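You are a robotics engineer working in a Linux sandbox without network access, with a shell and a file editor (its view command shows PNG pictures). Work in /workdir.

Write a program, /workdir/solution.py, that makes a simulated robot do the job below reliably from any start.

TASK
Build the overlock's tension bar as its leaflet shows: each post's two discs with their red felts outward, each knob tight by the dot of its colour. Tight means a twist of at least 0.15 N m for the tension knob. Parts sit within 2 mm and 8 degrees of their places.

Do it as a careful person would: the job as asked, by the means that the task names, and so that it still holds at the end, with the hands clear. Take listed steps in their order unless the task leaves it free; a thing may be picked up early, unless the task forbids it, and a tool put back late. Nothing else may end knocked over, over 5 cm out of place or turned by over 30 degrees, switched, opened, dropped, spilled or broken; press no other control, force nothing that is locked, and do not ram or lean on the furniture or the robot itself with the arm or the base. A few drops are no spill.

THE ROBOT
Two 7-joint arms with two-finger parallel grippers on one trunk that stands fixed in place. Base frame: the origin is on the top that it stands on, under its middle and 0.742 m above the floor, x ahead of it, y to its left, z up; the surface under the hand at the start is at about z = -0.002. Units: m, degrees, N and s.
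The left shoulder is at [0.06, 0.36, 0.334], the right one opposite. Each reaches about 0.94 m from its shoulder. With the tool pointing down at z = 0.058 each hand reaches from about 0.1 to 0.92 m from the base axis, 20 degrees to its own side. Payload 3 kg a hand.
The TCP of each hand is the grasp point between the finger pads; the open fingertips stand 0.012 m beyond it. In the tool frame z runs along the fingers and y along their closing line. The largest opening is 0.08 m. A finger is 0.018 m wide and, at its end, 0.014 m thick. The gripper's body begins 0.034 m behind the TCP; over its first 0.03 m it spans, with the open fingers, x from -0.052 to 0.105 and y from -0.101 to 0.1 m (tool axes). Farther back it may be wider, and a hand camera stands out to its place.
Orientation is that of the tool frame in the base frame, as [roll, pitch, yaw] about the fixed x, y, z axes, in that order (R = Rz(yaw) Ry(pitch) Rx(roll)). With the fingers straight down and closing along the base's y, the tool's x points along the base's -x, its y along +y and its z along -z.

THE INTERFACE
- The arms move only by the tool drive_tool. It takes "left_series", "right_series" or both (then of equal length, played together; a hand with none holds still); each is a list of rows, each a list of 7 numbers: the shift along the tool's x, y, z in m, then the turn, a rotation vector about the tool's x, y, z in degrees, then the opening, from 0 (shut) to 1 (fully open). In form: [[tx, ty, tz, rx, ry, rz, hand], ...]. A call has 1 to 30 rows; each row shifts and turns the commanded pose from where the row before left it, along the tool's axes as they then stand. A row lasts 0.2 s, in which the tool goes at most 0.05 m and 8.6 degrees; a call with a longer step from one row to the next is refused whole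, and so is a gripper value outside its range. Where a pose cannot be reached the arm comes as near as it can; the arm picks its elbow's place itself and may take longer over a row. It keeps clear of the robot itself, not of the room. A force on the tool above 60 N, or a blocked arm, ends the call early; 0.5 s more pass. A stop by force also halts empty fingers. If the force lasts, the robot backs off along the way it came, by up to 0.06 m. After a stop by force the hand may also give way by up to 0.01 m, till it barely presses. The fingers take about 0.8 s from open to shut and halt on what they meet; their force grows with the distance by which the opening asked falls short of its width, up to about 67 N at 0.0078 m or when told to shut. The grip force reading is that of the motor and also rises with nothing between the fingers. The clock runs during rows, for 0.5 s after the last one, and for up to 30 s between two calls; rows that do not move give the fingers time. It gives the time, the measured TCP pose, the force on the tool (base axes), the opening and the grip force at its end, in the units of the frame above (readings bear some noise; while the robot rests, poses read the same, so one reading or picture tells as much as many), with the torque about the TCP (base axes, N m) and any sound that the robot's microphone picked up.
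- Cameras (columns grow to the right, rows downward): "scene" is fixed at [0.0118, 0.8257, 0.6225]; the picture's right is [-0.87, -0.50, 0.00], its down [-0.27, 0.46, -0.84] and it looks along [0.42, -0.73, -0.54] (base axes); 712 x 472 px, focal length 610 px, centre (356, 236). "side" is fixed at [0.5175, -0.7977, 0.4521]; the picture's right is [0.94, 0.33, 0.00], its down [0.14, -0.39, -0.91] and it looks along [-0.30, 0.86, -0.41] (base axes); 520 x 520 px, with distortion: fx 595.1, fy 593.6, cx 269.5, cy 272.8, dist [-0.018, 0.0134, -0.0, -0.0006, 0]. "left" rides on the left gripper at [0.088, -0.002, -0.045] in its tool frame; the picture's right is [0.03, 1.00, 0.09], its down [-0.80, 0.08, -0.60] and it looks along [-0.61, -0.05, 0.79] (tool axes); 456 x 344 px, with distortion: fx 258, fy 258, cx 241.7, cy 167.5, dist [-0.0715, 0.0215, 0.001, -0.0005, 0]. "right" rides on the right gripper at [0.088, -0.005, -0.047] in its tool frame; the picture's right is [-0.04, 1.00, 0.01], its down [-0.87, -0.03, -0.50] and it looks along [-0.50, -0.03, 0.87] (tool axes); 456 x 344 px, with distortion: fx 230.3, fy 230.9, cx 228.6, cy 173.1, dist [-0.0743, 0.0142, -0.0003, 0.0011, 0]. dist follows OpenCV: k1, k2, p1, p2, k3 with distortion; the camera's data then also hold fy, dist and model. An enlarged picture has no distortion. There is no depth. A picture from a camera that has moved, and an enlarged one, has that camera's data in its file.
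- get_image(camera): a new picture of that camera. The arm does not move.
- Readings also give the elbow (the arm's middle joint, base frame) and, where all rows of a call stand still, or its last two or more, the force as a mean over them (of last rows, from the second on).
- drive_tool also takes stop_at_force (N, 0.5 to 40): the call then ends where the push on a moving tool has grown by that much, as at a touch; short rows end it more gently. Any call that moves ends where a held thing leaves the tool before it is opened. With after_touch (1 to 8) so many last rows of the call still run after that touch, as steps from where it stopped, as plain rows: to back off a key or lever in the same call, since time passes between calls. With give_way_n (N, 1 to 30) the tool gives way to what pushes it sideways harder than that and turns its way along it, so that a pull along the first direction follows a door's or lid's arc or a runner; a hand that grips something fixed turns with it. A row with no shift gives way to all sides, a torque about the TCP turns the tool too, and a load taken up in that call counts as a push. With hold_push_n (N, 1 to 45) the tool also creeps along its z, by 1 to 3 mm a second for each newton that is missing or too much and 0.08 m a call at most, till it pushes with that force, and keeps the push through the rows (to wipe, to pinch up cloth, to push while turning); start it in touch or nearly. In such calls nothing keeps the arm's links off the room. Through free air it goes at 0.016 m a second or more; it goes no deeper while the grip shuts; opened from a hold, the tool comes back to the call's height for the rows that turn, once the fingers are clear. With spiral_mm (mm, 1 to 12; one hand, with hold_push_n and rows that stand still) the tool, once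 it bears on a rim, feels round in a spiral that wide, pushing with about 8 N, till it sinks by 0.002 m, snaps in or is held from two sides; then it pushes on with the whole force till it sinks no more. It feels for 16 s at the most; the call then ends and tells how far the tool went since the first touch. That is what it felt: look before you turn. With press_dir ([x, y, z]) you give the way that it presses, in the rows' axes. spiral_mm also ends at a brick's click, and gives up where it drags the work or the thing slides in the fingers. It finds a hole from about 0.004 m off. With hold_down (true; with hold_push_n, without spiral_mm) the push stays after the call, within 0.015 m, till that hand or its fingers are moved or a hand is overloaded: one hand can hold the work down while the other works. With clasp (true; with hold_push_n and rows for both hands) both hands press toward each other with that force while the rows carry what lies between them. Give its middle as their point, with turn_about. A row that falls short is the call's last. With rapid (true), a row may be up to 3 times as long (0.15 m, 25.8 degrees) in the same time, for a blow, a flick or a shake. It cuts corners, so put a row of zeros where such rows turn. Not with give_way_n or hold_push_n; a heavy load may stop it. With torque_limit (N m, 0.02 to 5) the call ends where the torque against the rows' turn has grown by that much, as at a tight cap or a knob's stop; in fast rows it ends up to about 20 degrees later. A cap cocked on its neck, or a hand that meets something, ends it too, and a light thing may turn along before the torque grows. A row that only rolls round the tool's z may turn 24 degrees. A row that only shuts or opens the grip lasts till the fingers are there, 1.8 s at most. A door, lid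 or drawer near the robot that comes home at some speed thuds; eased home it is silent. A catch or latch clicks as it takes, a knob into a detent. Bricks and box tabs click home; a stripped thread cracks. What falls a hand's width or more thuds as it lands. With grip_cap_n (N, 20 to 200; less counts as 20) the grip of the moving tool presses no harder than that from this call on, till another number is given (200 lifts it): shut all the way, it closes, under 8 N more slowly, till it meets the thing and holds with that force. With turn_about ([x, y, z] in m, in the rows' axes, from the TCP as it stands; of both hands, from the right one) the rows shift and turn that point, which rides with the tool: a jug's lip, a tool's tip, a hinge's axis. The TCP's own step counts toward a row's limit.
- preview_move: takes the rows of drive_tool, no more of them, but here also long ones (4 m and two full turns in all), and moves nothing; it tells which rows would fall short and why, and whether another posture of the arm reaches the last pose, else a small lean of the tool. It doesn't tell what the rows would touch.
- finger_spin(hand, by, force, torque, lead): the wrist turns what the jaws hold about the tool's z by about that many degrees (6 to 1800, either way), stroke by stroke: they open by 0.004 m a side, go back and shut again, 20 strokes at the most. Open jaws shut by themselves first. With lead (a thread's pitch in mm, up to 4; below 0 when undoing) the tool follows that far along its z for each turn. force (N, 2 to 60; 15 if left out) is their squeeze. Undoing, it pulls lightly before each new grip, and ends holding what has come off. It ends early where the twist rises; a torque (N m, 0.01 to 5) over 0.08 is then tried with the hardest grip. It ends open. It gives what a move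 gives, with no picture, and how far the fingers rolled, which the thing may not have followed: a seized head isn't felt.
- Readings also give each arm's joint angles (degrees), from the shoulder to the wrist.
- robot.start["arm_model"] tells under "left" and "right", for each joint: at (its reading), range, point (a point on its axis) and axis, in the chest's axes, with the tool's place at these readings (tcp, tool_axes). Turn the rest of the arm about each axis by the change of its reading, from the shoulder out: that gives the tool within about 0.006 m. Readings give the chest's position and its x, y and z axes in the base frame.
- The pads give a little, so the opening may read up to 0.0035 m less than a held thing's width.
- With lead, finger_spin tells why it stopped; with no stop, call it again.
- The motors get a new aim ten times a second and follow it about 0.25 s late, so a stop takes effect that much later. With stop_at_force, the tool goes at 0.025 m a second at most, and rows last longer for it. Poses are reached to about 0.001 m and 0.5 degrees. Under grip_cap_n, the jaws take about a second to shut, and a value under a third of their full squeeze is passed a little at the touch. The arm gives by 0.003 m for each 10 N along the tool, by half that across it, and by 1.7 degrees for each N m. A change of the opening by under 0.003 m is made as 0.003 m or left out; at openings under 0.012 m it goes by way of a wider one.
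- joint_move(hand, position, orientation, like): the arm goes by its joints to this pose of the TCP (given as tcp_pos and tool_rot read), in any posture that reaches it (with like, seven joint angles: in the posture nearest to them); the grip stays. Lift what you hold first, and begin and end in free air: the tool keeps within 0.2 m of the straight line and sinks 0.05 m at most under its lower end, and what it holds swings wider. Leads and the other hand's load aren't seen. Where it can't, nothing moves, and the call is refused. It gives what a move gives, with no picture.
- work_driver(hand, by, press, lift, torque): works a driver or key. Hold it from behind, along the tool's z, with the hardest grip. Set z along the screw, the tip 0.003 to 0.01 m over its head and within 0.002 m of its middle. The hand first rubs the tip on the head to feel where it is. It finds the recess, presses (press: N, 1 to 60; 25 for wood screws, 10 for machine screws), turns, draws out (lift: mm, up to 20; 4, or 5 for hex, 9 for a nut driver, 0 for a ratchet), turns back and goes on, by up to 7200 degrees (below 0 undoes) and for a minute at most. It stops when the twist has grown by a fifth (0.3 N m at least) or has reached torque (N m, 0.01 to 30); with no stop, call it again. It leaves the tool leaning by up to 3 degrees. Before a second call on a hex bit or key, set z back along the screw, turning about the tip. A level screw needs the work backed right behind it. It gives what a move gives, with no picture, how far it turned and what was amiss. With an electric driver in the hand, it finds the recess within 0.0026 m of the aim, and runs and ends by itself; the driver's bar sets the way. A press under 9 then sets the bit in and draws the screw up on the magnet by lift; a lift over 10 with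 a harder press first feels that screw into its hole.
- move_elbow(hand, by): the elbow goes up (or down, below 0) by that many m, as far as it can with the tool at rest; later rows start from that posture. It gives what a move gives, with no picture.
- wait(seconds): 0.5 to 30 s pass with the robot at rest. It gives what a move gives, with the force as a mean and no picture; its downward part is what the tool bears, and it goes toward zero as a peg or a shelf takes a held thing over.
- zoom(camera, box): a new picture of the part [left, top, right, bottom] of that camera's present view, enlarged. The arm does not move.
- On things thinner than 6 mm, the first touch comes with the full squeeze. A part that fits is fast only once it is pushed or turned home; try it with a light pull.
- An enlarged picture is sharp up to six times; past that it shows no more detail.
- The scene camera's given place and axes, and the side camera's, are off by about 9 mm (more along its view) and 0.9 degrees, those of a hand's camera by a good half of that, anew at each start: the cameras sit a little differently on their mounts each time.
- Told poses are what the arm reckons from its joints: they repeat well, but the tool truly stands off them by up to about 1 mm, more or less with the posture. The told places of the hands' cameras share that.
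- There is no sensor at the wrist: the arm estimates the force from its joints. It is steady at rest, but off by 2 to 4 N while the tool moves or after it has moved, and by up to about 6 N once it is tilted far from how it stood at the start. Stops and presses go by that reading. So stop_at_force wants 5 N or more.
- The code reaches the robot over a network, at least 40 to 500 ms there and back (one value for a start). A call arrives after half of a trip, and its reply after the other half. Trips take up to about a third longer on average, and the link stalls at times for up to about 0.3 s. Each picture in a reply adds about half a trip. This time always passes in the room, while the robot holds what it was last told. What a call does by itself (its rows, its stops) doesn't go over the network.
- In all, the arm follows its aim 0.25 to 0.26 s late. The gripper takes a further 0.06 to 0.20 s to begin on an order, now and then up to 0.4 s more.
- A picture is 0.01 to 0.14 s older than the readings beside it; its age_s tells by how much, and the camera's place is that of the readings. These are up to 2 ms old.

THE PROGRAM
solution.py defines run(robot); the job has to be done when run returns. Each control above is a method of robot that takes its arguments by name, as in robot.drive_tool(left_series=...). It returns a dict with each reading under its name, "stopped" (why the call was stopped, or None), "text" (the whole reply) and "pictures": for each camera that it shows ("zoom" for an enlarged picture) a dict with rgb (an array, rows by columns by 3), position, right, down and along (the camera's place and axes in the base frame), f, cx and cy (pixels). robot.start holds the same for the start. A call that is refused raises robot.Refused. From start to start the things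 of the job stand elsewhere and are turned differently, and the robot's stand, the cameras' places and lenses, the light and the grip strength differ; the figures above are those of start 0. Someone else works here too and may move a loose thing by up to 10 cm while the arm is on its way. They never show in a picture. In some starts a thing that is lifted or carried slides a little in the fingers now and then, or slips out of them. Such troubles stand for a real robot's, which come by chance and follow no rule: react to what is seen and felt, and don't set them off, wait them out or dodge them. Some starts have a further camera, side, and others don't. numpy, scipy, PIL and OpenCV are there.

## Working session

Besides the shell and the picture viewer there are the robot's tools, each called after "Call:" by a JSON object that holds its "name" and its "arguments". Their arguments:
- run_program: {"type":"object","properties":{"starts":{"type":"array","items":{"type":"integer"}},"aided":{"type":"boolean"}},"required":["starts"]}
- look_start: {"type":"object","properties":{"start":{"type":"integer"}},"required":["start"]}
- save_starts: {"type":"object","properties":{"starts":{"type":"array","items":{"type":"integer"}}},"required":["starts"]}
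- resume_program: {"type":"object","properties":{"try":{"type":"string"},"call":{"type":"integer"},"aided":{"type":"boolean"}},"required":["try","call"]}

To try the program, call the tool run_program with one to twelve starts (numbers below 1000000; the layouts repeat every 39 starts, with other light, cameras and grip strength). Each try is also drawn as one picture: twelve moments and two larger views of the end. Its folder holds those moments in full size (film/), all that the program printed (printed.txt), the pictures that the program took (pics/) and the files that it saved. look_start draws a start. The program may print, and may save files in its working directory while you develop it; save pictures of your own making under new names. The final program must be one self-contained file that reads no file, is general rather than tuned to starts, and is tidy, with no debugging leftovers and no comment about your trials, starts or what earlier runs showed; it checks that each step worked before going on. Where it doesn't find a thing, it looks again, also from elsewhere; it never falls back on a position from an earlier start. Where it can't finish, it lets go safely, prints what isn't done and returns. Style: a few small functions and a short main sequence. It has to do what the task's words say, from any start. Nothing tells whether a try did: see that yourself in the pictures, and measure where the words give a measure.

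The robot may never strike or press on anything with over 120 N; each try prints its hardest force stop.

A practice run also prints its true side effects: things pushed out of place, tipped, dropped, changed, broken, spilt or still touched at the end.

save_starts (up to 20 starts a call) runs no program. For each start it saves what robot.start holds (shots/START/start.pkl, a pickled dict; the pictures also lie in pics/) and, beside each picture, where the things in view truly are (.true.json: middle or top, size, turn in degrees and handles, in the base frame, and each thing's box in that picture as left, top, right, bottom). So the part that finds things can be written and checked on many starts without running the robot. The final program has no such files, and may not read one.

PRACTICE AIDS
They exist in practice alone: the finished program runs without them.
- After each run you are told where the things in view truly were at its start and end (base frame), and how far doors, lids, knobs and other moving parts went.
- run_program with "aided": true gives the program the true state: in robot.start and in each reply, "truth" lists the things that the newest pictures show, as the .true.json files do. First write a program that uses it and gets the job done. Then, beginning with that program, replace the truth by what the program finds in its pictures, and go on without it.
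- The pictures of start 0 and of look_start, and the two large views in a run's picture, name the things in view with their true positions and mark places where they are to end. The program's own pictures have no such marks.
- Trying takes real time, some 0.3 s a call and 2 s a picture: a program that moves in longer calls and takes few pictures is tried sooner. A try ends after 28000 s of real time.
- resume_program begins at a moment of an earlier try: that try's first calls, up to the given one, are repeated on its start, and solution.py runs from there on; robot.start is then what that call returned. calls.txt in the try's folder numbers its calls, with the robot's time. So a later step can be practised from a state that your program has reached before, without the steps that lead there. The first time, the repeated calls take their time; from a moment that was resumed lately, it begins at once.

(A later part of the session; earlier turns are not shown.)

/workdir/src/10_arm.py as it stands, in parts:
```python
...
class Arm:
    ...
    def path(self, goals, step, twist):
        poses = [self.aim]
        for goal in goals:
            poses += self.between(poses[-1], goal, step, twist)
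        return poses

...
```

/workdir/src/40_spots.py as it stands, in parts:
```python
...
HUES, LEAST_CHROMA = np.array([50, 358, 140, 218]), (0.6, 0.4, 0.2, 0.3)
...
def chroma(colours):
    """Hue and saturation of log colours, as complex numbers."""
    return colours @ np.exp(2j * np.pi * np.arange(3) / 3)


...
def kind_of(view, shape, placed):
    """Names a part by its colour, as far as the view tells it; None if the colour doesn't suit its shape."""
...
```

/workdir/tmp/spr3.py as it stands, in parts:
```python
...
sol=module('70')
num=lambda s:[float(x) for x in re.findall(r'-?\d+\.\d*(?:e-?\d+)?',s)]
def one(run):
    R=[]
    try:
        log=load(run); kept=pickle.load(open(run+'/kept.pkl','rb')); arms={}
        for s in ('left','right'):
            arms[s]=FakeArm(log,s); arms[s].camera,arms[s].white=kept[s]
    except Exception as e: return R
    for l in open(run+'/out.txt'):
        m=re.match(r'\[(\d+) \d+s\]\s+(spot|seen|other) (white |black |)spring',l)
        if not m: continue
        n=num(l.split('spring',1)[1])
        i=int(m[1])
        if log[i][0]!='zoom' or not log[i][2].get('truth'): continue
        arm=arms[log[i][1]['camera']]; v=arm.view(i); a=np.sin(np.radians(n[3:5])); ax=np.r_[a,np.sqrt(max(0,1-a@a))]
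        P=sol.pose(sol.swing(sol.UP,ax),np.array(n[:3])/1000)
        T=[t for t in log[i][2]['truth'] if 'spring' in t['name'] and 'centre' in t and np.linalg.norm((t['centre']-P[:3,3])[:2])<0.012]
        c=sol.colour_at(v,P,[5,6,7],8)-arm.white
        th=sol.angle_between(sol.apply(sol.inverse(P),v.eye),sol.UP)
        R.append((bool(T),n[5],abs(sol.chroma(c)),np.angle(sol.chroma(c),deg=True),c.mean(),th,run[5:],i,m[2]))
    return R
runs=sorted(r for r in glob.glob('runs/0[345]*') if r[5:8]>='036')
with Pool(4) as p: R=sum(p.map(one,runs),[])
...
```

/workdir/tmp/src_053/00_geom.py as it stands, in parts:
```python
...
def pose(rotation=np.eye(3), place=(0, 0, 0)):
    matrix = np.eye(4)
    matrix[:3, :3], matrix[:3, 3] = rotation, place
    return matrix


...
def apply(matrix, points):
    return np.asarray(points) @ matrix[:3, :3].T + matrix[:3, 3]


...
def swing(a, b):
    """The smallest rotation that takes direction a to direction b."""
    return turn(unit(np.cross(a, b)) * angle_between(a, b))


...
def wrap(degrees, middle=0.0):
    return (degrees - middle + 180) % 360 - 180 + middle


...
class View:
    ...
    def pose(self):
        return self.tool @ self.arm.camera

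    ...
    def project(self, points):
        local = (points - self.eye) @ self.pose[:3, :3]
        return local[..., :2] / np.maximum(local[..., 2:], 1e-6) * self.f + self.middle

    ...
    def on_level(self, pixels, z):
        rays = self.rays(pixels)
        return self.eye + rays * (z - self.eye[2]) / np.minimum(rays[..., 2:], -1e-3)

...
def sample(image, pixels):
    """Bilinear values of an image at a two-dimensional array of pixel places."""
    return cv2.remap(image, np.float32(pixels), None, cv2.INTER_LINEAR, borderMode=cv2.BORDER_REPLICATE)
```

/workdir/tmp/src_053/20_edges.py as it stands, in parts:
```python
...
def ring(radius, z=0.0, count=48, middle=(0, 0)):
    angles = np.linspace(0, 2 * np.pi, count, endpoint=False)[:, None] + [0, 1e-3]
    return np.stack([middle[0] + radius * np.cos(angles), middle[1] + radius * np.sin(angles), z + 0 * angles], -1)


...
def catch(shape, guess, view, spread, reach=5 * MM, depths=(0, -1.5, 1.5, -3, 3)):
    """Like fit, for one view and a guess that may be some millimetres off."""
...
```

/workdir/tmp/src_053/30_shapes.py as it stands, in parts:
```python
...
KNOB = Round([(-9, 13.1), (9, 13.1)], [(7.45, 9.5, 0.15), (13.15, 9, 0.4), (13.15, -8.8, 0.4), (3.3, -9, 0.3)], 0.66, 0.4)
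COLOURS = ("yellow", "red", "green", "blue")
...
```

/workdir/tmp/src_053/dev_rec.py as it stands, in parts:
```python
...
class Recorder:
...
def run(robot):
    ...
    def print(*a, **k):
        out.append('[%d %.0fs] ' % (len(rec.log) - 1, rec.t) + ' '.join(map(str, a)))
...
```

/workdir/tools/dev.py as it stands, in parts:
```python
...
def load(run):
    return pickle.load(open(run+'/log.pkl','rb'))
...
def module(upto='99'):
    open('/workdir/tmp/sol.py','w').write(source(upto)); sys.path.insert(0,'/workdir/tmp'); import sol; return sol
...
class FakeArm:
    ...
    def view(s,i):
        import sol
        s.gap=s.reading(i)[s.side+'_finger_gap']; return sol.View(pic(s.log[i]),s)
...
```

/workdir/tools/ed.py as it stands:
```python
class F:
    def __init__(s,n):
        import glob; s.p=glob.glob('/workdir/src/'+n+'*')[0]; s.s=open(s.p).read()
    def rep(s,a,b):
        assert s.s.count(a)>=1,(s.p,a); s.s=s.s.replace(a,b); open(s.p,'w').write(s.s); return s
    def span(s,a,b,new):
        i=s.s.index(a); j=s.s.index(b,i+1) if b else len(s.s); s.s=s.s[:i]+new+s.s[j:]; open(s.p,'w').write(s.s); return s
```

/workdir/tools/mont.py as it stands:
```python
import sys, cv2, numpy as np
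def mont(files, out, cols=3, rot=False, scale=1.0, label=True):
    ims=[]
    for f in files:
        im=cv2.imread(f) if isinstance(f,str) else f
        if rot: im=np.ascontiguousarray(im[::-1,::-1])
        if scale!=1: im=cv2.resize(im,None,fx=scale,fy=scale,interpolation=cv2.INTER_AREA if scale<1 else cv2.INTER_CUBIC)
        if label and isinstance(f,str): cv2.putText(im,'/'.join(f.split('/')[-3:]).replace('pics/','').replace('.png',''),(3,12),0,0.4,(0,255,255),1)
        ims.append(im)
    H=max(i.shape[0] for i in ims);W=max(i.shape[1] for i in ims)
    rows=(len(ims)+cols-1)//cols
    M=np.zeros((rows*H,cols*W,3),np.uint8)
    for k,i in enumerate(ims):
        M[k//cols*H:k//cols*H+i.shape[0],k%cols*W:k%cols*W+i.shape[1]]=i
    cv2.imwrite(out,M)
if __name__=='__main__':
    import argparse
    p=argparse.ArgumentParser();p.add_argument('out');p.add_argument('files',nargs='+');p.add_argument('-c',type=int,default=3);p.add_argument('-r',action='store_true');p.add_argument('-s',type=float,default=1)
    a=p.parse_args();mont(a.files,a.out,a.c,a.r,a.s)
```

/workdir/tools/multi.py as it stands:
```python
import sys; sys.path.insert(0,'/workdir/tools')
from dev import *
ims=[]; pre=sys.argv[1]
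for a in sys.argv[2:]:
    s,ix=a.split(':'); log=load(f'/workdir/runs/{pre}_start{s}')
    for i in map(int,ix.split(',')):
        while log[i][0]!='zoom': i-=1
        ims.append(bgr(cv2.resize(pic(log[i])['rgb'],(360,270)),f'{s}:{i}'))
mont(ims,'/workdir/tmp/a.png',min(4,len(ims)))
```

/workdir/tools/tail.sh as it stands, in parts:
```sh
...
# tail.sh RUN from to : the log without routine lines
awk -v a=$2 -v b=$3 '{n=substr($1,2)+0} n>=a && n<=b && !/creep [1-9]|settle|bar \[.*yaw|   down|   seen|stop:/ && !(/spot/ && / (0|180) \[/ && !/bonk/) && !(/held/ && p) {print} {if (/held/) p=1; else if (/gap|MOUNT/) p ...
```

Call:
{"name": "run_program", "arguments": {"starts": [157,159,161,162,164,168,169,171,173,175], "aided": true}}

```text
start 157: the program ran to its end; ended at 1439 s after 734 calls; force stops 0; side effects: none; picture: runs/055_start157/film.png
truly, at the start (base frame, m): tension bar middle [0.357, 0.027, 0.025], turned 19.0 degrees; tension disc middle [0.367, -0.109, 0.014], turned 96.0 degrees; tension disc middle [0.454, -0.086, 0.014], turned -69.0 degrees; needle spring middle [0.373, 0.476, 0.011], turned 123.0 degrees; tension disc middle [0.468, -0.137, 0.014], turned 78.0 degrees; tension disc middle [0.38, -0.159, 0.014], turned 97.0 degrees; needle spring middle [0.263, 0.34, 0.011], turned 11.0 degrees; tension disc middle [0.393, -0.21, 0.014], turned -78.0 degrees; tension disc middle [0.481, -0.187, 0.014], turned 88.0 degrees; looper spring middle [0.238, 0.312, 0.011], turned 134.0 degrees; tension disc middle [0.493, -0.237, 0.014], turned -60.0 degrees; tension disc middle [0.406, -0.259, 0.014], turned -85.0 degrees; looper spring middle [0.373, -0.315, 0.003], turned 39.0 degrees; tension knob middle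 [0.317, 0.403, 0.013], turned -24.0 degrees; tension knob middle [0.428, -0.082, 0.013], turned 36.0 degrees; tension knob middle [0.413, 0.309, 0.013], turned 106.0 degrees
truly, at the end (base frame, m): tension bar middle [0.36, 0.043, 0.025], turned 5.0 degrees; tension disc middle [0.266, 0.039, 0.027], turned 101.0 degrees; tension disc middle [0.39, 0.048, 0.031], turned 27.0 degrees; needle spring middle [0.328, 0.044, 0.041], turned 27.0 degrees; tension disc middle [0.328, 0.043, 0.027], turned 99.0 degrees; tension disc middle [0.328, 0.044, 0.031], turned 117.0 degrees; needle spring middle [0.267, 0.039, 0.041], turned 70.0 degrees; tension disc middle [0.39, 0.049, 0.027], turned -63.0 degrees; tension disc middle [0.452, 0.054, 0.031], turned 148.0 degrees; looper spring middle [0.39, 0.048, 0.041], turned -109.0 degrees; tension disc middle [0.452, 0.054, 0.027], turned -64.0 degrees; looper spring middle [0.452, 0.054, 0.041], turned 43.0 degrees; tension knob middle [0.267, 0.038, 0.058], turned 140.0 degrees; tension knob middle [0.329, 0.043, 0.058], turned 2.0 degrees; tension knob middle [0.391, 0.049, 0.058], turned 102.0 degrees; tension knob middle [0.452, 0.054, 0.058], turned 80.0 degrees
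real 2223 s [734 1439s] DONE

start 159: the program ran to its end; ended at 1754 s after 899 calls; force stops 0; side effects: none; picture: runs/055_start159/film.png
truly, at the start (base frame, m): tension bar middle [0.25, 0.09, 0.028], turned 6.0 degrees; tension disc middle [0.352, -0.217, 0.016], turned -91.0 degrees; tension disc middle [0.442, -0.222, 0.016], turned -83.0 degrees; needle spring middle [0.226, 0.269, 0.013], turned -43.0 degrees; tension disc middle [0.439, -0.274, 0.016], turned -99.0 degrees; tension disc middle [0.349, -0.269, 0.016], turned -101.0 degrees; needle spring middle [0.347, 0.314, 0.013], turned -96.0 degrees; tension disc middle [0.346, -0.321, 0.016], turned 85.0 degrees; tension disc middle [0.436, -0.326, 0.016], turned -109.0 degrees; looper spring middle [0.372, 0.178, 0.013], turned -53.0 degrees; tension disc middle [0.433, -0.377, 0.016], turned 89.0 degrees; tension disc middle [0.343, -0.373, 0.016], turned 107.0 degrees; looper spring middle [0.3, -0.418, 0.005], turned 57.0 degrees; tension knob middle [0.409, 0.23, 0.015], turned 148.0 degrees; tension knob middle [0.348, 0.223, 0.015], turned 23.0 degrees; tension knob middle [0.292, 0.281, 0.015], turned 51.0 degrees
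truly, at the end (base frame, m): tension bar middle [0.249, 0.086, 0.028], turned 6.0 degrees; tension disc middle [0.156, 0.079, 0.029], turned -82.0 degrees; tension disc middle [0.341, 0.099, 0.033], turned -31.0 degrees; needle spring middle [0.156, 0.078, 0.043], turned -89.0 degrees; tension disc middle [0.279, 0.092, 0.029], turned -61.0 degrees; tension disc middle [0.218, 0.085, 0.033], turned -169.0 degrees; needle spring middle [0.219, 0.086, 0.043], turned 74.0 degrees; tension disc middle [0.218, 0.086, 0.029], turned 47.0 degrees; tension disc middle [0.279, 0.093, 0.033], turned -60.0 degrees; looper spring middle [0.279, 0.093, 0.043], turned -61.0 degrees; tension disc middle [0.341, 0.099, 0.029], turned 141.0 degrees; tension disc middle [0.157, 0.078, 0.033], turned 22.0 degrees; looper spring middle [0.342, 0.1, 0.043], turned -25.0 degrees; tension knob middle [0.157, 0.079, 0.06], turned -155.0 degrees; tension knob middle [0.218, 0.086, 0.06], turned 99.0 degrees; tension knob middle [0.28, 0.093, 0.06], turned 105.0 degrees
real 2376 s [899 1754s] DONE

start 161: the program ran to its end; ended at 1492 s after 733 calls; force stops 0; side effects: none; picture: runs/055_start161/film.png
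truly, at the start (base frame, m): tension bar middle [0.332, 0.037, 0.021], turned -103.0 degrees; tension disc middle [0.252, 0.414, 0.009], turned -72.0 degrees; tension disc middle [0.334, 0.452, 0.009], turned -64.0 degrees; needle spring middle [0.518, -0.069, -0.002], turned -149.0 degrees; tension disc middle [0.356, 0.406, 0.009], turned -81.0 degrees; tension disc middle [0.275, 0.367, 0.009], turned -71.0 degrees; needle spring middle [0.474, -0.283, 0.006], turned 101.0 degrees; tension disc middle [0.297, 0.32, 0.009], turned -73.0 degrees; tension disc middle [0.378, 0.358, 0.009], turned 110.0 degrees; looper spring middle [0.343, -0.3, 0.006], turned 76.0 degrees; tension disc middle [0.401, 0.312, 0.009], turned -70.0 degrees; tension disc middle [0.319, 0.273, 0.009], turned 133.0 degrees; looper spring middle [0.433, -0.146, 0.006], turned -114.0 degrees; tension knob middle [0.515, -0.201, 0.008], turned 3.0 degrees; tension knob middle [0.404, -0.197, 0.008], turned 178.0 degrees; tension knob middle [0.444, -0.228, 0.008], turned 63.0 degrees
truly, at the end (base frame, m): tension bar middle [0.331, 0.038, 0.021], turned -106.0 degrees; tension disc middle [0.359, 0.126, 0.022], turned 105.0 degrees; tension disc middle [0.325, 0.007, 0.026], turned 51.0 degrees; needle spring middle [0.341, 0.067, 0.036], turned 4.0 degrees; tension disc middle [0.324, 0.007, 0.022], turned 6.0 degrees; tension disc middle [0.359, 0.126, 0.026], turned 104.0 degrees; needle spring middle [0.359, 0.127, 0.036], turned 176.0 degrees; tension disc middle [0.342, 0.067, 0.022], turned -29.0 degrees; tension disc middle [0.308, -0.052, 0.026], turned -37.0 degrees; looper spring middle [0.308, -0.053, 0.036], turned -15.0 degrees; tension disc middle [0.308, -0.052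, 0.022], turned 153.0 degrees; tension disc middle [0.342, 0.067, 0.026], turned 179.0 degrees; looper spring middle [0.325, 0.007, 0.036], turned -33.0 degrees; tension knob middle [0.359, 0.127, 0.054], turned -133.0 degrees; tension knob middle [0.342, 0.067, 0.054], turned -17.0 degrees; tension knob middle [0.325, 0.007, 0.054], turned -119.0 degrees
real 2274 s [733 1492s] DONE

start 162: the program ran to its end; ended at 1428 s after 712 calls; force stops 0; side effects: none; picture: runs/055_start162/film.png
truly, at the start (base frame, m): tension bar middle [0.259, -0.081, 0.025], turned -178.0 degrees; tension disc middle [0.38, 0.34, 0.014], turned -111.0 degrees; tension disc middle [0.468, 0.323, 0.014], turned 77.0 degrees; needle spring middle [0.229, -0.217, 0.011], turned 175.0 degrees; tension disc middle [0.459, 0.273, 0.014], turned 86.0 degrees; tension disc middle [0.37, 0.289, 0.014], turned 86.0 degrees; needle spring middle [0.271, -0.395, 0.003], turned -17.0 degrees; tension disc middle [0.361, 0.238, 0.014], turned 76.0 degrees; tension disc middle [0.45, 0.222, 0.014], turned -113.0 degrees; looper spring middle [0.28, -0.276, 0.011], turned 66.0 degrees; tension disc middle [0.441, 0.171, 0.014], turned 58.0 degrees; tension disc middle [0.352, 0.187, 0.014], turned -84.0 degrees; looper spring middle [0.273, -0.316, 0.011], turned 5.0 degrees; tension knob middle [0.34, -0.379, 0.012], turned 136.0 degrees; tension knob middle [0.369, -0.299, 0.012], turned 10.0 degrees; tension knob middle [0.319, -0.204, 0.012], turned 57.0 degrees
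truly, at the end (base frame, m): tension bar middle [0.26, -0.073, 0.025], turned -179.0 degrees; tension disc middle [0.291, -0.075, 0.027], turned -157.0 degrees; tension disc middle [0.167, -0.078, 0.031], turned 24.0 degrees; needle spring middle [0.353, -0.075, 0.041], turned -155.0 degrees; tension disc middle [0.23, -0.077, 0.027], turned 59.0 degrees; tension disc middle [0.291, -0.076, 0.031], turned 57.0 degrees; needle spring middle [0.291, -0.075, 0.041], turned -111.0 degrees; tension disc middle [0.353, -0.075, 0.027], turned 68.0 degrees; tension disc middle [0.229, -0.076, 0.031], turned -142.0 degrees; looper spring middle [0.229, -0.077, 0.041], turned 112.0 degrees; tension disc middle [0.167, -0.077, 0.027], turned 44.0 degrees; tension disc middle [0.353, -0.075, 0.031], turned -99.0 degrees; looper spring middle [0.167, -0.077, 0.041], turned 21.0 degrees; tension knob middle [0.353, -0.075, 0.058], turned 171.0 degrees; tension knob middle [0.291, -0.076, 0.058], turned 177.0 degrees; tension knob middle [0.229, -0.077, 0.058], turned 167.0 degrees
real 2037 s [712 1428s] DONE

start 164: the program ran to its end; ended at 1703 s after 807 calls; force stops 0; side effects: none; picture: runs/055_start164/film.png
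truly, at the start (base frame, m): tension bar middle [0.211, 0.11, 0.027], turned -82.0 degrees; tension disc middle [0.216, 0.483, 0.015], turned 68.0 degrees; tension disc middle [0.304, 0.465, 0.015], turned -105.0 degrees; needle spring middle [0.264, -0.286, 0.012], turned -75.0 degrees; tension disc middle [0.293, 0.414, 0.015], turned 83.0 degrees; tension disc middle [0.205, 0.432, 0.015], turned 94.0 degrees; needle spring middle [0.361, -0.248, 0.012], turned 161.0 degrees; tension disc middle [0.194, 0.381, 0.015], turned -110.0 degrees; tension disc middle [0.282, 0.363, 0.015], turned 83.0 degrees; looper spring middle [0.263, -0.204, 0.012], turned 105.0 degrees; tension disc middle [0.271, 0.311, 0.015], turned -128.0 degrees; tension disc middle [0.183, 0.33, 0.015], turned 69.0 degrees; looper spring middle [0.258, -0.143, 0.012], turned 63.0 degrees; tension knob middle [0.435, -0.24, 0.014], turned 141.0 degrees; tension knob middle [0.441, -0.097, 0.006], turned -89.0 degrees; tension knob middle [0.424, -0.284, 0.014], turned 87.0 degrees
truly, at the end (base frame, m): tension bar middle [0.211, 0.103, 0.027], turned -84.0 degrees; tension disc middle [0.211, 0.135, 0.028], turned 43.0 degrees; tension disc middle [0.224, 0.012, 0.032], turned -105.0 degrees; needle spring middle [0.211, 0.134, 0.042], turned -104.0 degrees; tension disc middle [0.225, 0.012, 0.028], turned 60.0 degrees; tension disc middle [0.211, 0.135, 0.032], turned 84.0 degrees; needle spring middle [0.203, 0.196, 0.042], turned -57.0 degrees; tension disc middle [0.217, 0.073, 0.028], turned 58.0 degrees; tension disc middle [0.204, 0.196, 0.032], turned 165.0 degrees; looper spring middle [0.217, 0.073, 0.042], turned 74.0 degrees; tension disc middle [0.203, 0.196, 0.028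], turned -46.0 degrees; tension disc middle [0.218, 0.073, 0.032], turned 89.0 degrees; looper spring middle [0.225, 0.012, 0.042], turned 9.0 degrees; tension knob middle [0.204, 0.196, 0.06], turned 27.0 degrees; tension knob middle [0.211, 0.135, 0.06], turned 163.0 degrees; tension knob middle [0.218, 0.073, 0.06], turned -40.0 degrees
real 2397 s [807 1703s] DONE

start 168: the program ran to its end; ended at 1484 s after 691 calls; force stops 0; side effects: none; picture: runs/055_start168/film.png
truly, at the start (base frame, m): tension bar middle [0.318, 0.05, 0.022], turned -16.0 degrees; tension disc middle [0.361, 0.33, 0.01], turned 64.0 degrees; tension disc middle [0.447, 0.303, 0.01], turned -122.0 degrees; needle spring middle [0.226, -0.273, 0.007], turned 100.0 degrees; tension disc middle [0.431, 0.254, 0.01], turned 71.0 degrees; tension disc middle [0.345, 0.281, 0.01], turned 67.0 degrees; needle spring middle [0.375, -0.234, 0.007], turned -87.0 degrees; tension disc middle [0.33, 0.231, 0.01], turned 85.0 degrees; tension disc middle [0.415, 0.204, 0.01], turned -124.0 degrees; looper spring middle [0.255, -0.225, 0.007], turned 90.0 degrees; tension disc middle [0.4, 0.154, 0.01], turned 62.0 degrees; tension disc middle [0.314, 0.182, 0.01], turned -107.0 degrees; looper spring middle [0.262, -0.178, 0.007], turned 50.0 degrees; tension knob middle [0.322, -0.397, 0.009], turned 49.0 degrees; tension knob middle [0.333, -0.202, 0.009], turned -144.0 degrees; tension knob middle [0.284, -0.312, 0.009], turned -73.0 degrees
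truly, at the end (base frame, m): tension bar middle [0.318, 0.049, 0.022], turned -18.0 degrees; tension disc middle [0.408, 0.023, 0.023], turned 38.0 degrees; tension disc middle [0.349, 0.042, 0.027], turned -170.0 degrees; needle spring middle [0.29, 0.061, 0.037], turned 111.0 degrees; tension disc middle [0.29, 0.061, 0.023], turned 23.0 degrees; tension disc middle [0.23, 0.08, 0.027], turned 39.0 degrees; needle spring middle [0.231, 0.08, 0.037], turned -31.0 degrees; tension disc middle [0.231, 0.08, 0.023], turned 51.0 degrees; tension disc middle [0.408, 0.023, 0.027], turned -158.0 degrees; looper spring middle [0.348, 0.042, 0.037], turned 100.0 degrees; tension disc middle [0.349, 0.042, 0.023], turned 29.0 degrees; tension disc middle [0.29, 0.061, 0.027], turned -136.0 degrees; looper spring middle [0.408, 0.023, 0.037], turned 60.0 degrees; tension knob middle [0.231, 0.08, 0.054], turned -6.0 degrees; tension knob middle [0.29, 0.061, 0.054], turned -61.0 degrees; tension knob middle [0.349, 0.042, 0.054], turned 4.0 degrees
real 2149 s [691 1483s] DONE

start 169: the program ran to its end; ended at 1853 s after 1087 calls; force stops 0; side effects: none; picture: runs/055_start169/film.png
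truly, at the start (base frame, m): tension bar middle [0.288, 0.051, 0.021], turned -137.0 degrees; tension disc middle [0.216, 0.411, 0.009], turned -93.0 degrees; tension disc middle [0.305, 0.423, 0.009], turned 103.0 degrees; needle spring middle [0.316, -0.125, -0.002], turned 17.0 degrees; tension disc middle [0.312, 0.372, 0.009], turned -74.0 degrees; tension disc middle [0.223, 0.36, 0.009], turned -76.0 degrees; needle spring middle [0.492, -0.153, 0.006], turned 15.0 degrees; tension disc middle [0.229, 0.308, 0.009], turned -95.0 degrees; tension disc middle [0.318, 0.321, 0.009], turned -95.0 degrees; looper spring middle [0.364, -0.23, 0.006], turned 27.0 degrees; tension disc middle [0.326, 0.268, 0.009], turned 109.0 degrees; tension disc middle [0.236, 0.256, 0.009], turned 121.0 degrees; looper spring middle [0.49, -0.283, -0.002], turned -158.0 degrees; tension knob middle [0.517, -0.197, 0.008], turned -72.0 degrees; tension knob middle [0.438, -0.086, 0.008], turned 55.0 degrees; tension knob middle [0.487, -0.048, 0.008], turned -58.0 degrees
truly, at the end (base frame, m): tension bar middle [0.287, 0.051, 0.021], turned -138.0 degrees; tension disc middle [0.265, 0.028, 0.022], turned 9.0 degrees; tension disc middle [0.359, 0.11, 0.026], turned -124.0 degrees; needle spring middle [0.312, 0.07, 0.036], turned 73.0 degrees; tension disc middle [0.312, 0.069, 0.022], turned 87.0 degrees; tension disc middle [0.266, 0.028, 0.026], turned 68.0 degrees; needle spring middle [0.359, 0.11, 0.036], turned 114.0 degrees; tension disc middle [0.359, 0.11, 0.022], turned -115.0 degrees; tension disc middle [0.312, 0.069, 0.026], turned -83.0 degrees; looper spring middle [0.219, -0.013, 0.036], turned 83.0 degrees; tension disc middle [0.219, -0.013, 0.022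], turned 137.0 degrees; tension disc middle [0.219, -0.013, 0.026], turned 115.0 degrees; looper spring middle [0.266, 0.029, 0.036], turned -87.0 degrees; tension knob middle [0.359, 0.11, 0.054], turned 88.0 degrees; tension knob middle [0.312, 0.069, 0.054], turned -175.0 degrees; tension knob middle [0.266, 0.028, 0.054], turned 122.0 degrees
real 2505 s [1087 1853s] DONE

start 171: the program ran to its end; ended at 1873 s after 861 calls; force stops 0; side effects: none; picture: runs/055_start171/film.png
truly, at the start (base frame, m): tension bar middle [0.302, -0.026, 0.022], turned 83.0 degrees; tension disc middle [0.287, -0.227, 0.011], turned -76.0 degrees; tension disc middle [0.376, -0.215, 0.011], turned -84.0 degrees; needle spring middle [0.337, 0.307, 0.008], turned 82.0 degrees; tension disc middle [0.383, -0.266, 0.011], turned -73.0 degrees; tension disc middle [0.294, -0.279, 0.011], turned -79.0 degrees; needle spring middle [0.303, 0.323, 0.008], turned 64.0 degrees; tension disc middle [0.302, -0.33, 0.011], turned -106.0 degrees; tension disc middle [0.391, -0.318, 0.011], turned 117.0 degrees; looper spring middle [0.423, 0.198, 0.008], turned -165.0 degrees; tension disc middle [0.398, -0.369, 0.011], turned -93.0 degrees; tension disc middle [0.309, -0.382, 0.011], turned -98.0 degrees; looper spring middle [0.426, 0.3, 0.008], turned -167.0 degrees; tension knob middle [0.388, 0.215, 0.009], turned -12.0 degrees; tension knob middle [0.46, -0.19, 0.001], turned 9.0 degrees; tension knob middle [0.405, -0.412, 0.001], turned 92.0 degrees
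truly, at the end (base frame, m): tension bar middle [0.298, -0.025, 0.022], turned 82.0 degrees; tension disc middle [0.282, -0.117, 0.024], turned -145.0 degrees; tension disc middle [0.281, -0.117, 0.028], turned -166.0 degrees; needle spring middle [0.282, -0.117, 0.037], turned 134.0 degrees; tension disc middle [0.308, 0.067, 0.024], turned 52.0 degrees; tension disc middle [0.29, -0.056, 0.028], turned -148.0 degrees; needle spring middle [0.29, -0.056, 0.037], turned 113.0 degrees; tension disc middle [0.29, -0.056, 0.024], turned -172.0 degrees; tension disc middle [0.299, 0.006, 0.028], turned -120.0 degrees; looper spring middle [0.308, 0.067, 0.037], turned -86.0 degrees; tension disc middle [0.299, 0.006, 0.024], turned 18.0 degrees; tension disc middle [0.308, 0.067, 0.028], turned -173.0 degrees; looper spring middle [0.299, 0.006, 0.037], turned 61.0 degrees; tension knob middle [0.281, -0.117, 0.055], turned -41.0 degrees; tension knob middle [0.29, -0.056, 0.055], turned -102.0 degrees; tension knob middle [0.299, 0.006, 0.055], turned -42.0 degrees
real 2449 s [861 1872s] DONE

start 173: the program ran to its end; ended at 1792 s after 811 calls; force stops 0; side effects: none; picture: runs/055_start173/film.png
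truly, at the start (base frame, m): tension bar middle [0.202, 0.03, 0.022], turned 74.0 degrees; tension disc middle [0.244, -0.174, 0.011], turned -91.0 degrees; tension disc middle [0.333, -0.183, 0.011], turned -118.0 degrees; needle spring middle [0.327, 0.355, 0.008], turned -10.0 degrees; tension disc middle [0.328, -0.235, 0.011], turned -106.0 degrees; tension disc middle [0.239, -0.227, 0.011], turned -94.0 degrees; needle spring middle [0.311, -0.169, 0.008], turned -55.0 degrees; tension disc middle [0.234, -0.278, 0.011], turned 108.0 degrees; tension disc middle [0.324, -0.287, 0.011], turned -95.0 degrees; looper spring middle [0.336, 0.298, 0.008], turned -51.0 degrees; tension disc middle [0.319, -0.338, 0.011], turned -106.0 degrees; tension disc middle [0.229, -0.33, 0.011], turned 94.0 degrees; looper spring middle [0.285, 0.265, 0.008], turned 97.0 degrees; tension knob middle [0.401, 0.204, 0.009], turned -8.0 degrees; tension knob middle [0.465, 0.336, 0.009], turned 47.0 degrees; tension knob middle [0.27, -0.379, 0.001], turned 3.0 degrees
truly, at the end (base frame, m): tension bar middle [0.201, 0.031, 0.022], turned 73.0 degrees; tension disc middle [0.189, 0.002, 0.024], turned -173.0 degrees; tension disc middle [0.206, 0.061, 0.028], turned 95.0 degrees; needle spring middle [0.17, -0.057, 0.038], turned -12.0 degrees; tension disc middle [0.171, -0.057, 0.024], turned 159.0 degrees; tension disc middle [0.17, -0.057, 0.028], turned -175.0 degrees; needle spring middle [0.188, 0.002, 0.038], turned -146.0 degrees; tension disc middle [0.226, 0.121, 0.024], turned 48.0 degrees; tension disc middle [0.225, 0.12, 0.028], turned -130.0 degrees; looper spring middle [0.207, 0.062, 0.038], turned 4.0 degrees; tension disc middle [0.207, 0.061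, 0.024], turned -3.0 degrees; tension disc middle [0.189, 0.003, 0.028], turned 61.0 degrees; looper spring middle [0.225, 0.12, 0.038], turned 140.0 degrees; tension knob middle [0.171, -0.057, 0.055], turned -36.0 degrees; tension knob middle [0.189, 0.002, 0.055], turned -29.0 degrees; tension knob middle [0.207, 0.061, 0.055], turned 145.0 degrees
real 2392 s [811 1792s] DONE

start 175: the program ran to its end; ended at 1520 s after 759 calls; force stops 0; side effects: none; picture: runs/055_start175/film.png
truly, at the start (base frame, m): tension bar middle [0.25, 0.023, 0.021], turned 71.0 degrees; tension disc middle [0.24, 0.398, 0.01], turned -77.0 degrees; tension disc middle [0.33, 0.393, 0.01], turned 73.0 degrees; needle spring middle [0.271, -0.256, 0.007], turned 81.0 degrees; tension disc middle [0.327, 0.34, 0.01], turned 70.0 degrees; tension disc middle [0.237, 0.346, 0.01], turned -110.0 degrees; needle spring middle [0.184, -0.283, 0.007], turned -88.0 degrees; tension disc middle [0.234, 0.294, 0.01], turned 96.0 degrees; tension disc middle [0.324, 0.288, 0.01], turned 74.0 degrees; looper spring middle [0.219, -0.163, 0.007], turned -17.0 degrees; tension disc middle [0.321, 0.236, 0.01], turned 93.0 degrees; tension disc middle [0.231, 0.242, 0.01], turned 67.0 degrees; looper spring middle [0.161, -0.149, -0.001], turned -91.0 degrees; tension knob middle [0.323, -0.281, 0.008], turned 26.0 degrees; tension knob middle [0.339, -0.244, 0.008], turned -46.0 degrees; tension knob middle [0.296, -0.376, 0.005], turned 67.0 degrees
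truly, at the end (base frame, m): tension bar middle [0.245, 0.025, 0.021], turned 68.0 degrees; tension disc middle [0.278, 0.112, 0.023], turned 49.0 degrees; tension disc middle [0.278, 0.111, 0.027], turned 138.0 degrees; needle spring middle [0.207, -0.06, 0.037], turned -1.0 degrees; tension disc middle [0.254, 0.055, 0.023], turned 108.0 degrees; tension disc middle [0.255, 0.054, 0.027], turned -135.0 degrees; needle spring middle [0.23, -0.002, 0.037], turned -137.0 degrees; tension disc middle [0.207, -0.06, 0.023], turned 120.0 degrees; tension disc middle [0.231, -0.002, 0.027], turned 112.0 degrees; looper spring middle [0.254, 0.055, 0.037], turned 82.0 degrees; tension disc middle [0.23, -0.003, 0.023], turned 146.0 degrees; tension disc middle [0.207, -0.06, 0.027], turned 90.0 degrees; looper spring middle [0.278, 0.111, 0.037], turned -8.0 degrees; tension knob middle [0.207, -0.06, 0.054], turned -117.0 degrees; tension knob middle [0.231, -0.003, 0.054], turned -164.0 degrees; tension knob middle [0.254, 0.054, 0.054], turned 96.0 degrees
real 2188 s [759 1520s] DONE
```

```bash
cd /workdir && for r in runs/055*; do echo "== $r"; grep -E "\] (the |tightening|getting|DRAG |poke)" $r/out.txt | sed -E 's/ [0-9]+s\]/]/' | cut -c1-110; grep "cinch twist" $r/out.txt | awk '{printf "%s ", $NF} END {print ""}'; done; grep -E "TIGHTEN|yaw|spin|cinch|drawn|on post.*knob" runs/055_start157/out.txt | tail -42 | sed -E 's/  */ /g; s/bar \[.*yaw/yaw/; s/(spin [a-z]* \[[^]]*\]) \[[^]]*\]/\1/' | cut -c1-130
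```

```text
== runs/055_start157
[455] the white spring on the blue post: it lies differently
[570] the red knob on the red post: the bar is no longer where it was
[714] the bar is drawn back [0.0217 9.423  0.    ]
[720] the bar is drawn back [0.8339 6.3857 0.    ]
0.45 0.53 0.49 0.47 
== runs/055_start159
[389] the black spring on the red post: the right arm stopped: stopped in row 4 (right hand): the held thing l
[404] the black spring on the red post: this is a white spring
[441] the black spring on the red post: it lies differently
[460] DRAG [0.3514 0.3085 0.013 ] [ 0.0297 -0.0039  0.    ] 8.451966755697985 [ 54.2  57.   16.2  77.7 -18.5  
[608] poke failed 0
[800] the blue knob on the blue post: the right arm stopped: stopped in row 4 (right hand): the held thing lef
0.61 0.60 0.60 0.57 
== runs/055_start161
[715] the bar is drawn back [ 6.7531  2.4264 -0.    ]
0.65 0.88 0.75 0.44 
== runs/055_start162
[375] the black spring on the red post: this is a white spring
[444] poke failed 0
0.66 0.59 0.56 0.44 
== runs/055_start164
[121] DRAG [0.2434 0.3975 0.0042] [ 0.034  -0.0083  0.    ] 0.6009735043430026 [ -29.7   17.8    1.8  163.3 -1
[243] poke failed 0
[254] the lower disc on the green post: it caught on the post's end
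[485] the black spring on the red post: this is a white spring
0.53 0.56 0.49 0.46 
== runs/055_start168
0.55 0.44 0.62 0.61 
== runs/055_start169
[529] tightening the yellow knob: it has come off
[889] tightening the yellow knob: no yellow knob is to be seen
0.63 0.62 0.47 0.44 
== runs/055_start171
[251] the upper disc on the yellow post: it slipped out of the fingers
[283] poke failed 0
[293] poke failed 0
[509] the white spring on the blue post: it is no longer where it was
[740] the blue knob on the blue post: it does not sit on its post
0.46 0.31 0.48 0.22 
== runs/055_start173
[632] the green knob on the green post: it slipped out of the fingers
0.33 0.25 0.36 0.29 
== runs/055_start175
[116] DRAG [ 0.2495 -0.2231 -0.0013] [0.0202 0.0125 0.    ] 0.30090558598020944 [ 55.   43.1  16.4 109.6 -22.7
[386] poke failed 0
[687] the bar is drawn back [ 4.5004 -5.7374  0.    ]
0.67 0.55 0.62 0.62 
[564 771s] yaw 18.8 0.35
[577 782s] yaw 14.7 0.82
[587 790s] on post red knob [ 0.04 0.48 46.64] ax [-0.4 -0.1] 0.94
[587 790s] TIGHTEN 1
[594 801s] yaw 14.6 0.88
[595 801s] on post red knob [-0.14 -0.6 46.82] ax [-0.5 0.1] 0.96
[598 859s] spin right [330.6 24.8 64.2] fingers rolled: 720.0 strokes: 6
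[600 860s] on post red knob [-0.2 -0.43 44.64] ax [ 0. -1.2] 0.97
[602 913s] spin right [330.4 23.8 63.2] fingers rolled: 720.0 strokes: 6
[604 914s] on post red knob [-0.28 -1.27 42.98] ax [-0.7 -0.8] 0.96
[606 964s] spin right [330.2 21.2 61.3] fingers rolled: 600.0 strokes: 6 stopped: the twist at the wrist rose to the torque asked 
[608 965s] on post red knob [-0.66 -1.53 40.57] ax [-0.7 -0.2] 0.97
[613 973s] cinch stopped in row 3 (right hand): the torque grew by the amount asked; the commanded pose is now the measured one 34
[615 978s] cinch twist 0.53
[633 1003s] yaw 15.4 0.91
[644 1012s] on post green knob [-0.11 0.76 46.84] ax [-0.1 0. ] 0.95
[644 1012s] TIGHTEN 2
[651 1023s] yaw 15.6 0.95
[652 1023s] on post green knob [ 0. -0.36 46.61] ax [-0.7 0.1] 0.94
[655 1080s] spin right [390.6 37.7 64.9] fingers rolled: 720.0 strokes: 6
[657 1081s] on post green knob [-0.06 -1.6 45.06] ax [-0.9 -1. ] 0.94
[659 1133s] spin right [390.9 37. 63.5] fingers rolled: 720.0 strokes: 6
[661 1134s] on post green knob [-0.32 -1.76 43.3 ] ax [-0.2 -0.4] 0.96
[663 1184s] spin right [391.3 34.2 61.6] fingers rolled: 601.0 strokes: 6 stopped: the twist at the wrist rose to the torque asked
[665 1185s] on post green knob [-0.12 -1.83 41.38] ax [-0.9 -0.5] 0.95
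[670 1192s] cinch stopped in row 2 (right hand): the torque grew by the amount asked; the commanded pose is now the measured one 3
[672 1198s] cinch twist 0.49
[689 1223s] yaw 13.1 0.95
[701 1233s] on post blue knob [ 0.12 0.62 47.22] ax [-0.1 0.1] 0.95
[701 1233s] TIGHTEN 3
[707 1244s] yaw 13.0 0.99
[708 1244s] on post blue knob [-0.02 -0.12 46.79] ax [-0.2 -0.1] 0.94
[711 1302s] spin right [452.1 47.9 65.5] fingers rolled: 720.0 strokes: 6
[713 1303s] on post blue knob [-0.48 -2.29 44.64] ax [-0.3 -0.4] 0.95
[714 1304s] the bar is drawn back [0.0217 9.423 0. ]
[717 1359s] spin right [452.2 54.3 62.4] fingers rolled: 720.0 strokes: 6
[719 1360s] on post blue knob [-0.11 3.14 45.6 ] ax [-0.4 -1.1] 0.94
[720 1362s] the bar is drawn back [0.8339 6.3857 0. ]
[723 1416s] spin right [452.2 52.6 64.1] fingers rolled: 648.0 strokes: 6 stopped: the twist at the wrist rose to the torque asked
[725 1417s] on post blue knob [ 0.29 3.02 41.86] ax [-0.9 0.3] 0.97
[730 1426s] cinch stopped in row 8 (right hand): the torque grew by the amount asked; the commanded pose is now the measured one 3
[732 1432s] cinch twist 0.47
```

```bash
cd /workdir && awk '{n=substr($1,2)+0} (n>=505 && n<=560) || (n>=880 && n<=925)' runs/055_start169/out.txt | grep -v "settle\|creep [1-9]" | sed 's/ on bar.*//; s/  */ /g' | cut -c1-150; python3 tools/multi.py 055 169:521,528,529,897
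```

```text
[505 649s] creep 0 [-0.02 0.19 -1. ]
[506 651s] gap 25.2 [ -3.9 29.7 18.6 136.2 -31. 17.9 12.2]
[508 653s] held [ 0.3 0.01 10.45] ax [0.1 0.9] 0.94
[509 653s] option right cost 0.1 (best 0.1) reach 0.56 lean 1 room 21.7 [ 0.5581 57.6969 0.0726 133.0178]
[513 658s] bar [-0.8857 -0.0023 -0.4109] [289.89 47.54 12.65] ax [-0. 0.] yaw -136.7 0.87
[514 658s] held [ 0.23 0.02 10.49] ax [-0.1 0.6] 0.94
[517 661s] held [ 0.29 0.03 10.46] ax [-0.2 0.6] 0.93
[519 664s] stop: stopped in row 4 (right hand): the force on the tool changed by as much as was asked; the commanded pose now lies on the row's line, 
[520 664s] held [ 0.38 0.03 10.49] ax [-0.7 1. ] 0.95
[523 667s] on post yellow knob [ 0.3 0.39 47. ] ax [ 0.6 -0.5] 0.94
[523 667s] TIGHTEN 0
[524 667s] option right cost 0.0 (best 0.0) reach 0.56 lean 0 room 14.8 [ 0.5574 57.7467 0.0612 105. ]
[528 669s] bar [ 0.3544 -0.0453 0.0762] [289.89 47.91 12.65] ax [-0.1 0.1] yaw -137.1 0.93
[529 669s] on post None [-0.01 0.24 47.05] ax [-0.6 -0.4] 0.95
[529 669s] tightening the yellow knob: it has come off
[531 673s] TIGHTEN 0
[531 673s] MOUNT yellow knob 0 knob
[532 673s] option right cost 0.2 (best 0.2) reach 0.56 lean 0 room 20.6 [ 0.5575 57.7134 0.0613 60. ]
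[536 676s] bar [0.0835 0.3101 0.5553] [289.96 48.12 13.4 ] ax [-0. 0.1] yaw -137.0 0.59
[537 676s] on post None [ 0.17 -0.24 46.67] ax [-0.4 -0.1] 0.96
[556 705s] spot red knob knob [437.63 -85.79 4.24] ax [ 0.7 -0.9] 0.92 TRUE tension knob 0 [ 1.6 0.2 -3.8]
[557 705s] spot green knob knob [486.56 -47.41 5.19] ax [ 0.7 -0.2] 0.90 TRUE tension knob 0 [ 2.6 0.6 -2.8]
[889 986s] tightening the yellow knob: no yellow knob is to be seen
[891 1009s] TIGHTEN 0
[891 1009s] MOUNT yellow knob 0 knob
[892 1009s] option right cost 0.2 (best 0.2) reach 0.56 lean 0 room 12.5 [ 0.5578 57.7231 0.0619 150. ]
[896 1015s] bar [ 0.11 -0.7775 -0.0165] [290.16 47.41 13.12] ax [-0.1 -0. ] yaw -137.0 0.65
[897 1015s] on post yellow knob [-0.03 0.07 46.52] ax [-0.2 -0.9] 0.95
[898 1015s] option right cost 0.4 (best 0.4) reach 0.56 lean 0 room 20.6 [ 0.5572 57.6709 0.0619 15. ]
[902 1021s] bar [0.2793 0.913 0.132 ] [290.24 48.42 13.44] ax [ 0. -0.] yaw -137.1 0.94
[903 1021s] on post yellow knob [-0.02 -0.4 46.6 ] ax [-0. -0.3] 0.91
[905 1027s] creep 0 [ 0.19 0.54 -0.19]
[906 1080s] spin right [358.5 111.3 61.9] [ 55.9 28.3 1.5 124.4 -0.1 27.9 43.3] fingers rolled: 720.0 strokes: 6
[908 1081s] on post yellow knob [ 0.35 0.1 45.11] ax [0.2 0.1] 0.93
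[909 1082s] creep 0 [-0.22 0.15 0.19]
[910 1134s] spin right [358.9 111.1 61.9] [ 57. 28.2 0.5 124.7 0.8 27.2 43.4] fingers rolled: 720.0 strokes: 6
[912 1136s] on post yellow knob [ 0.27 0.05 43.06] ax [-0.1 -0.1] 0.93
[913 1137s] creep 0 [ 0.04 -0.43 -0.25]
[914 1187s] spin right [359. 111.2 59.4] [ 65.3 28.8 -7.1 124.6 8.6 27. 67.3] fingers rolled: 581.0 strokes: 6 stopped: the twist at the wrist rose to
[916 1188s] on post yellow knob [-0.65 0.37 41.87] ax [ 0.1 -0. ] 0.93
[918 1192s] creep 0 [-0.09 -0.11 0.53]
[921 1198s] cinch stopped in row 7 (right hand): the torque grew by the amount asked; the commanded pose is now the measured one 44.5
[923 1203s] cinch twist 0.63
[924 1205s] MOUNT red knob 1 knob
[925 1205s] option right cost 0.0 (best 0.0) reach 0.47 lean 0 room 26.7 [ 0.4663 36.0636 0.0181 75. ]
```

View /workdir/tmp/a.png

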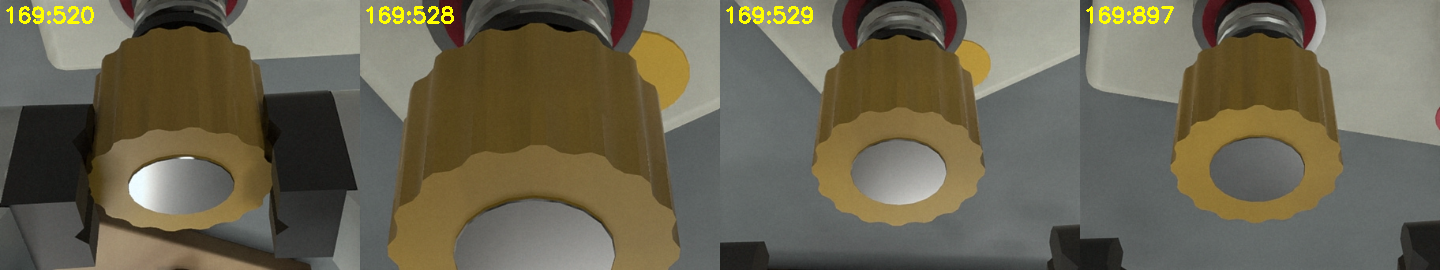

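```bash
cd /workdir && cat > tmp/kn.py <<'E'
import sys; sys.path.insert(0,'tools')
from dev import *
from multiprocessing import Pool
sol=module('70')
num=lambda s:[float(x) for x in re.findall(r'-?\d+\.\d*(?:e-?\d+)?',s)]
def one(run):
    R=[]
    try:
        log=load(run); kept=pickle.load(open(run+'/kept.pkl','rb')); arms={}
        for s in ('left','right'):
            arms[s]=FakeArm(log,s); arms[s].camera,arms[s].white=kept[s]
    except Exception as e: return R
    want=None
    for l in open(run+'/out.txt'):
        m=re.search(r'MOUNT (.*) \d',l)
        if m: want=m[1]
        m=re.match(r'\[(\d+) \d+s\]\s+(spot|seen|other|on post) (\w+ knob|None) (bonk|knob|)',l)
        if not m or m[3]=='None' and 'knob' not in (want or ''): continue
        n=num(l[m.end():]); i=int(m[1])
        if log[i][0]!='zoom': continue
        arm=arms[log[i][1]['camera']]; v=arm.view(i); a=np.sin(np.radians(n[3:5])); ax=np.r_[a,np.sqrt(max(0,1-a@a))]
        P=sol.pose(sol.swing(sol.UP,ax),np.array(n[:3])/1000)
        if m[2]=='on post':
            if n[5]<0.66 or want!='yellow knob': continue
            bar=[t for t in log[i][2].get('truth') or [] if t['name']=='tension bar']
            if not bar: continue
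            z=bar[0]['centre'][2]-0.008+n[2]/1000
            P,sc=sol.catch(sol.KNOB,sol.pose(place=v.on_level(np.array(v.rgb.shape[1::-1])/2,z)),v,[3,3,3,3,3,1],0.008,(0,))
            if sc<0.7: continue
        pts=sol.apply(P,np.stack([sol.ring(10.5,z)[:,0] for z in (8,0)])*0.001)
        c=sol.sample(v.logs,v.project(pts)).reshape(-1,3)-arm.white
        ch=sol.chroma(c); o=np.argsort(abs(ch)); vv=ch[o[len(o)*4//5]]; v9=ch[o[len(o)*92//100]]
        R.append((m[3] if m[3]!='None' else want+'?',n[5],abs(vv),np.angle(vv,deg=True)%360,abs(v9),run[5:],i,m[2]+m[4]))
    return R
runs=sorted(r for r in glob.glob('runs/0[345]*') if r[5:8]>='036' and r[5:8] not in ('052','053'))
with Pool(4) as p: R=sum(p.map(one,runs),[])
pickle.dump(R,open('tmp/kn.pkl','wb'))
f=lambda r:'%s %.2f c%.2f h%.0f c92 %.2f %s:%d %s'%r
for col in sol.COLOURS:
    T=[r for r in R if r[0].startswith(col) and r[1]>0.82]
    print(col,len(T),'chroma',np.percentile([r[2] for r in T],[0,1,5,50]),'hue',np.percentile([sol.wrap(r[3],sol.HUES[sol.COLOURS.index(col)]) for r in T],[0,1,50,99,100]))
    [print('  ',f(r)) for r in sorted(T,key=lambda r:r[2])[:7 if col=='yellow' else 2]]
E
timeout 570 python3 tmp/kn.py
```

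```text
yellow 462 chroma [0.554 0.651 0.749 1.032] hue [43.735 45.607 51.534 55.451 55.664]
   yellow knob? 0.95 c0.55 h44 c92 0.65 055_start169:529 on post
   yellow knob? 0.96 c0.57 h45 c92 0.65 055_start169:537 on post
   yellow knob 0.94 c0.60 h44 c92 0.63 055_start169:523 on post
   yellow knob 0.94 c0.60 h56 c92 0.82 050_start45:326 spotknob
   yellow knob 0.94 c0.65 h47 c92 0.70 043_start97:351 on post
   yellow knob 0.95 c0.65 h46 c92 0.67 055_start169:897 on post
   yellow knob 0.95 c0.66 h46 c92 0.77 051_start27:525 on post
red 355 chroma [0.513 0.595 0.734 0.967] hue [342.943 343.185 360.304 374.759 376.949]
   red knob 0.95 c0.51 h357 c92 0.83 051_start118:537 seen
   red knob 0.89 c0.52 h346 c92 0.75 041_start88:597 seen
green 321 chroma [0.207 0.326 0.41  0.569] hue [110.467 113.258 143.505 152.939 156.181]
   green knob 0.93 c0.21 h147 c92 0.22 036_start18:230 seen
   green knob 0.94 c0.28 h139 c92 0.43 055_start168:582 seen
blue 313 chroma [0.523 0.567 0.641 0.814] hue [209.867 210.501 216.677 224.544 226.717]
   blue knob 0.96 c0.52 h224 c92 0.53 055_start164:750 seen
   blue knob 0.96 c0.54 h224 c92 0.56 051_start63:653 seen
```

```bash
cd /workdir && cat > tmp/e.py <<'E'
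import sys; sys.path.insert(0,'tools')
from ed import F
F('70').rep('''    kind = kind_of(view, shape, placed)
    print("   on post"''','''    kind = kind_of(view, shape, placed) or ("knob" if shape is KNOB and score > 0.8 else None)
    print("   on post"''')
E
python3 tmp/e.py; cat > tmp/yaw.py <<'E'
import sys; sys.path.insert(0,'tools')
from dev import *
from multiprocessing import Pool
def one(run):
    try: log=load(run)
    except Exception: return None
    ev=[]; last=None; y0=None
    for i,e in enumerate(log):
        t=[x for x in e[2].get('truth') or [] if x['name']=='tension bar']
        if not t: continue
        k=[k for k in t[0] if 'turn' in k or 'yaw' in k][0]; y=t[0][k]
        if y0 is None: y0=last=y
        d=(y-last+180)%360-180
        if abs(d)>=2: ev.append('%d%s%+.0f'%(i,'S' if e[0]=='finger_spin' else 'T' if 'torque_limit' in e[1] else 'P' if 'hold_push_n' in e[1] else 'm',d))
        last=y
    return ((last-y0+180)%360-180,run[5:],' '.join(ev)) if y0 is not None else None
runs=sorted(r for p in sys.argv[1:] for r in glob.glob('runs/%s*'%p))
with Pool(4) as p: R=sorted(filter(None,p.map(one,runs)))
print([round(r[0]) for r in R])
for r in R[:8]: print(r)
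E
python3 tmp/yaw.py 043 044 046 047 048 049 050 051 055
```

```text
[-54, -14, -7, -6, -4, -4, -4, -3, -3, -3, -2, -2, -2, -2, -2, -1, -1, -1, -1, -1, -1, -1, -1, -1, -1, 0, 0, 0, 0, 0, 0, 0, 0, 0, 0, 0, 0, 0, 1, 1, 2, 2]
(-54.0, '044_start97', '391S-2 400P-2 469S-2 478P-3 492P-4 497P-11 502P-15 507P-14')
(-14.0, '055_start157', '538S-2 716m+2 731P-9')
(-7.0, '051_start122', '701P-4')
(-6.0, '051_start63', '577S-2 645m-2 693m+2')
(-4.0, '044_start82', '')
(-4.0, '051_start118', '524S-2 733m+2')
(-4.0, '051_start60', '345m-4')
(-3.0, '043_start40', '349S-2')
```

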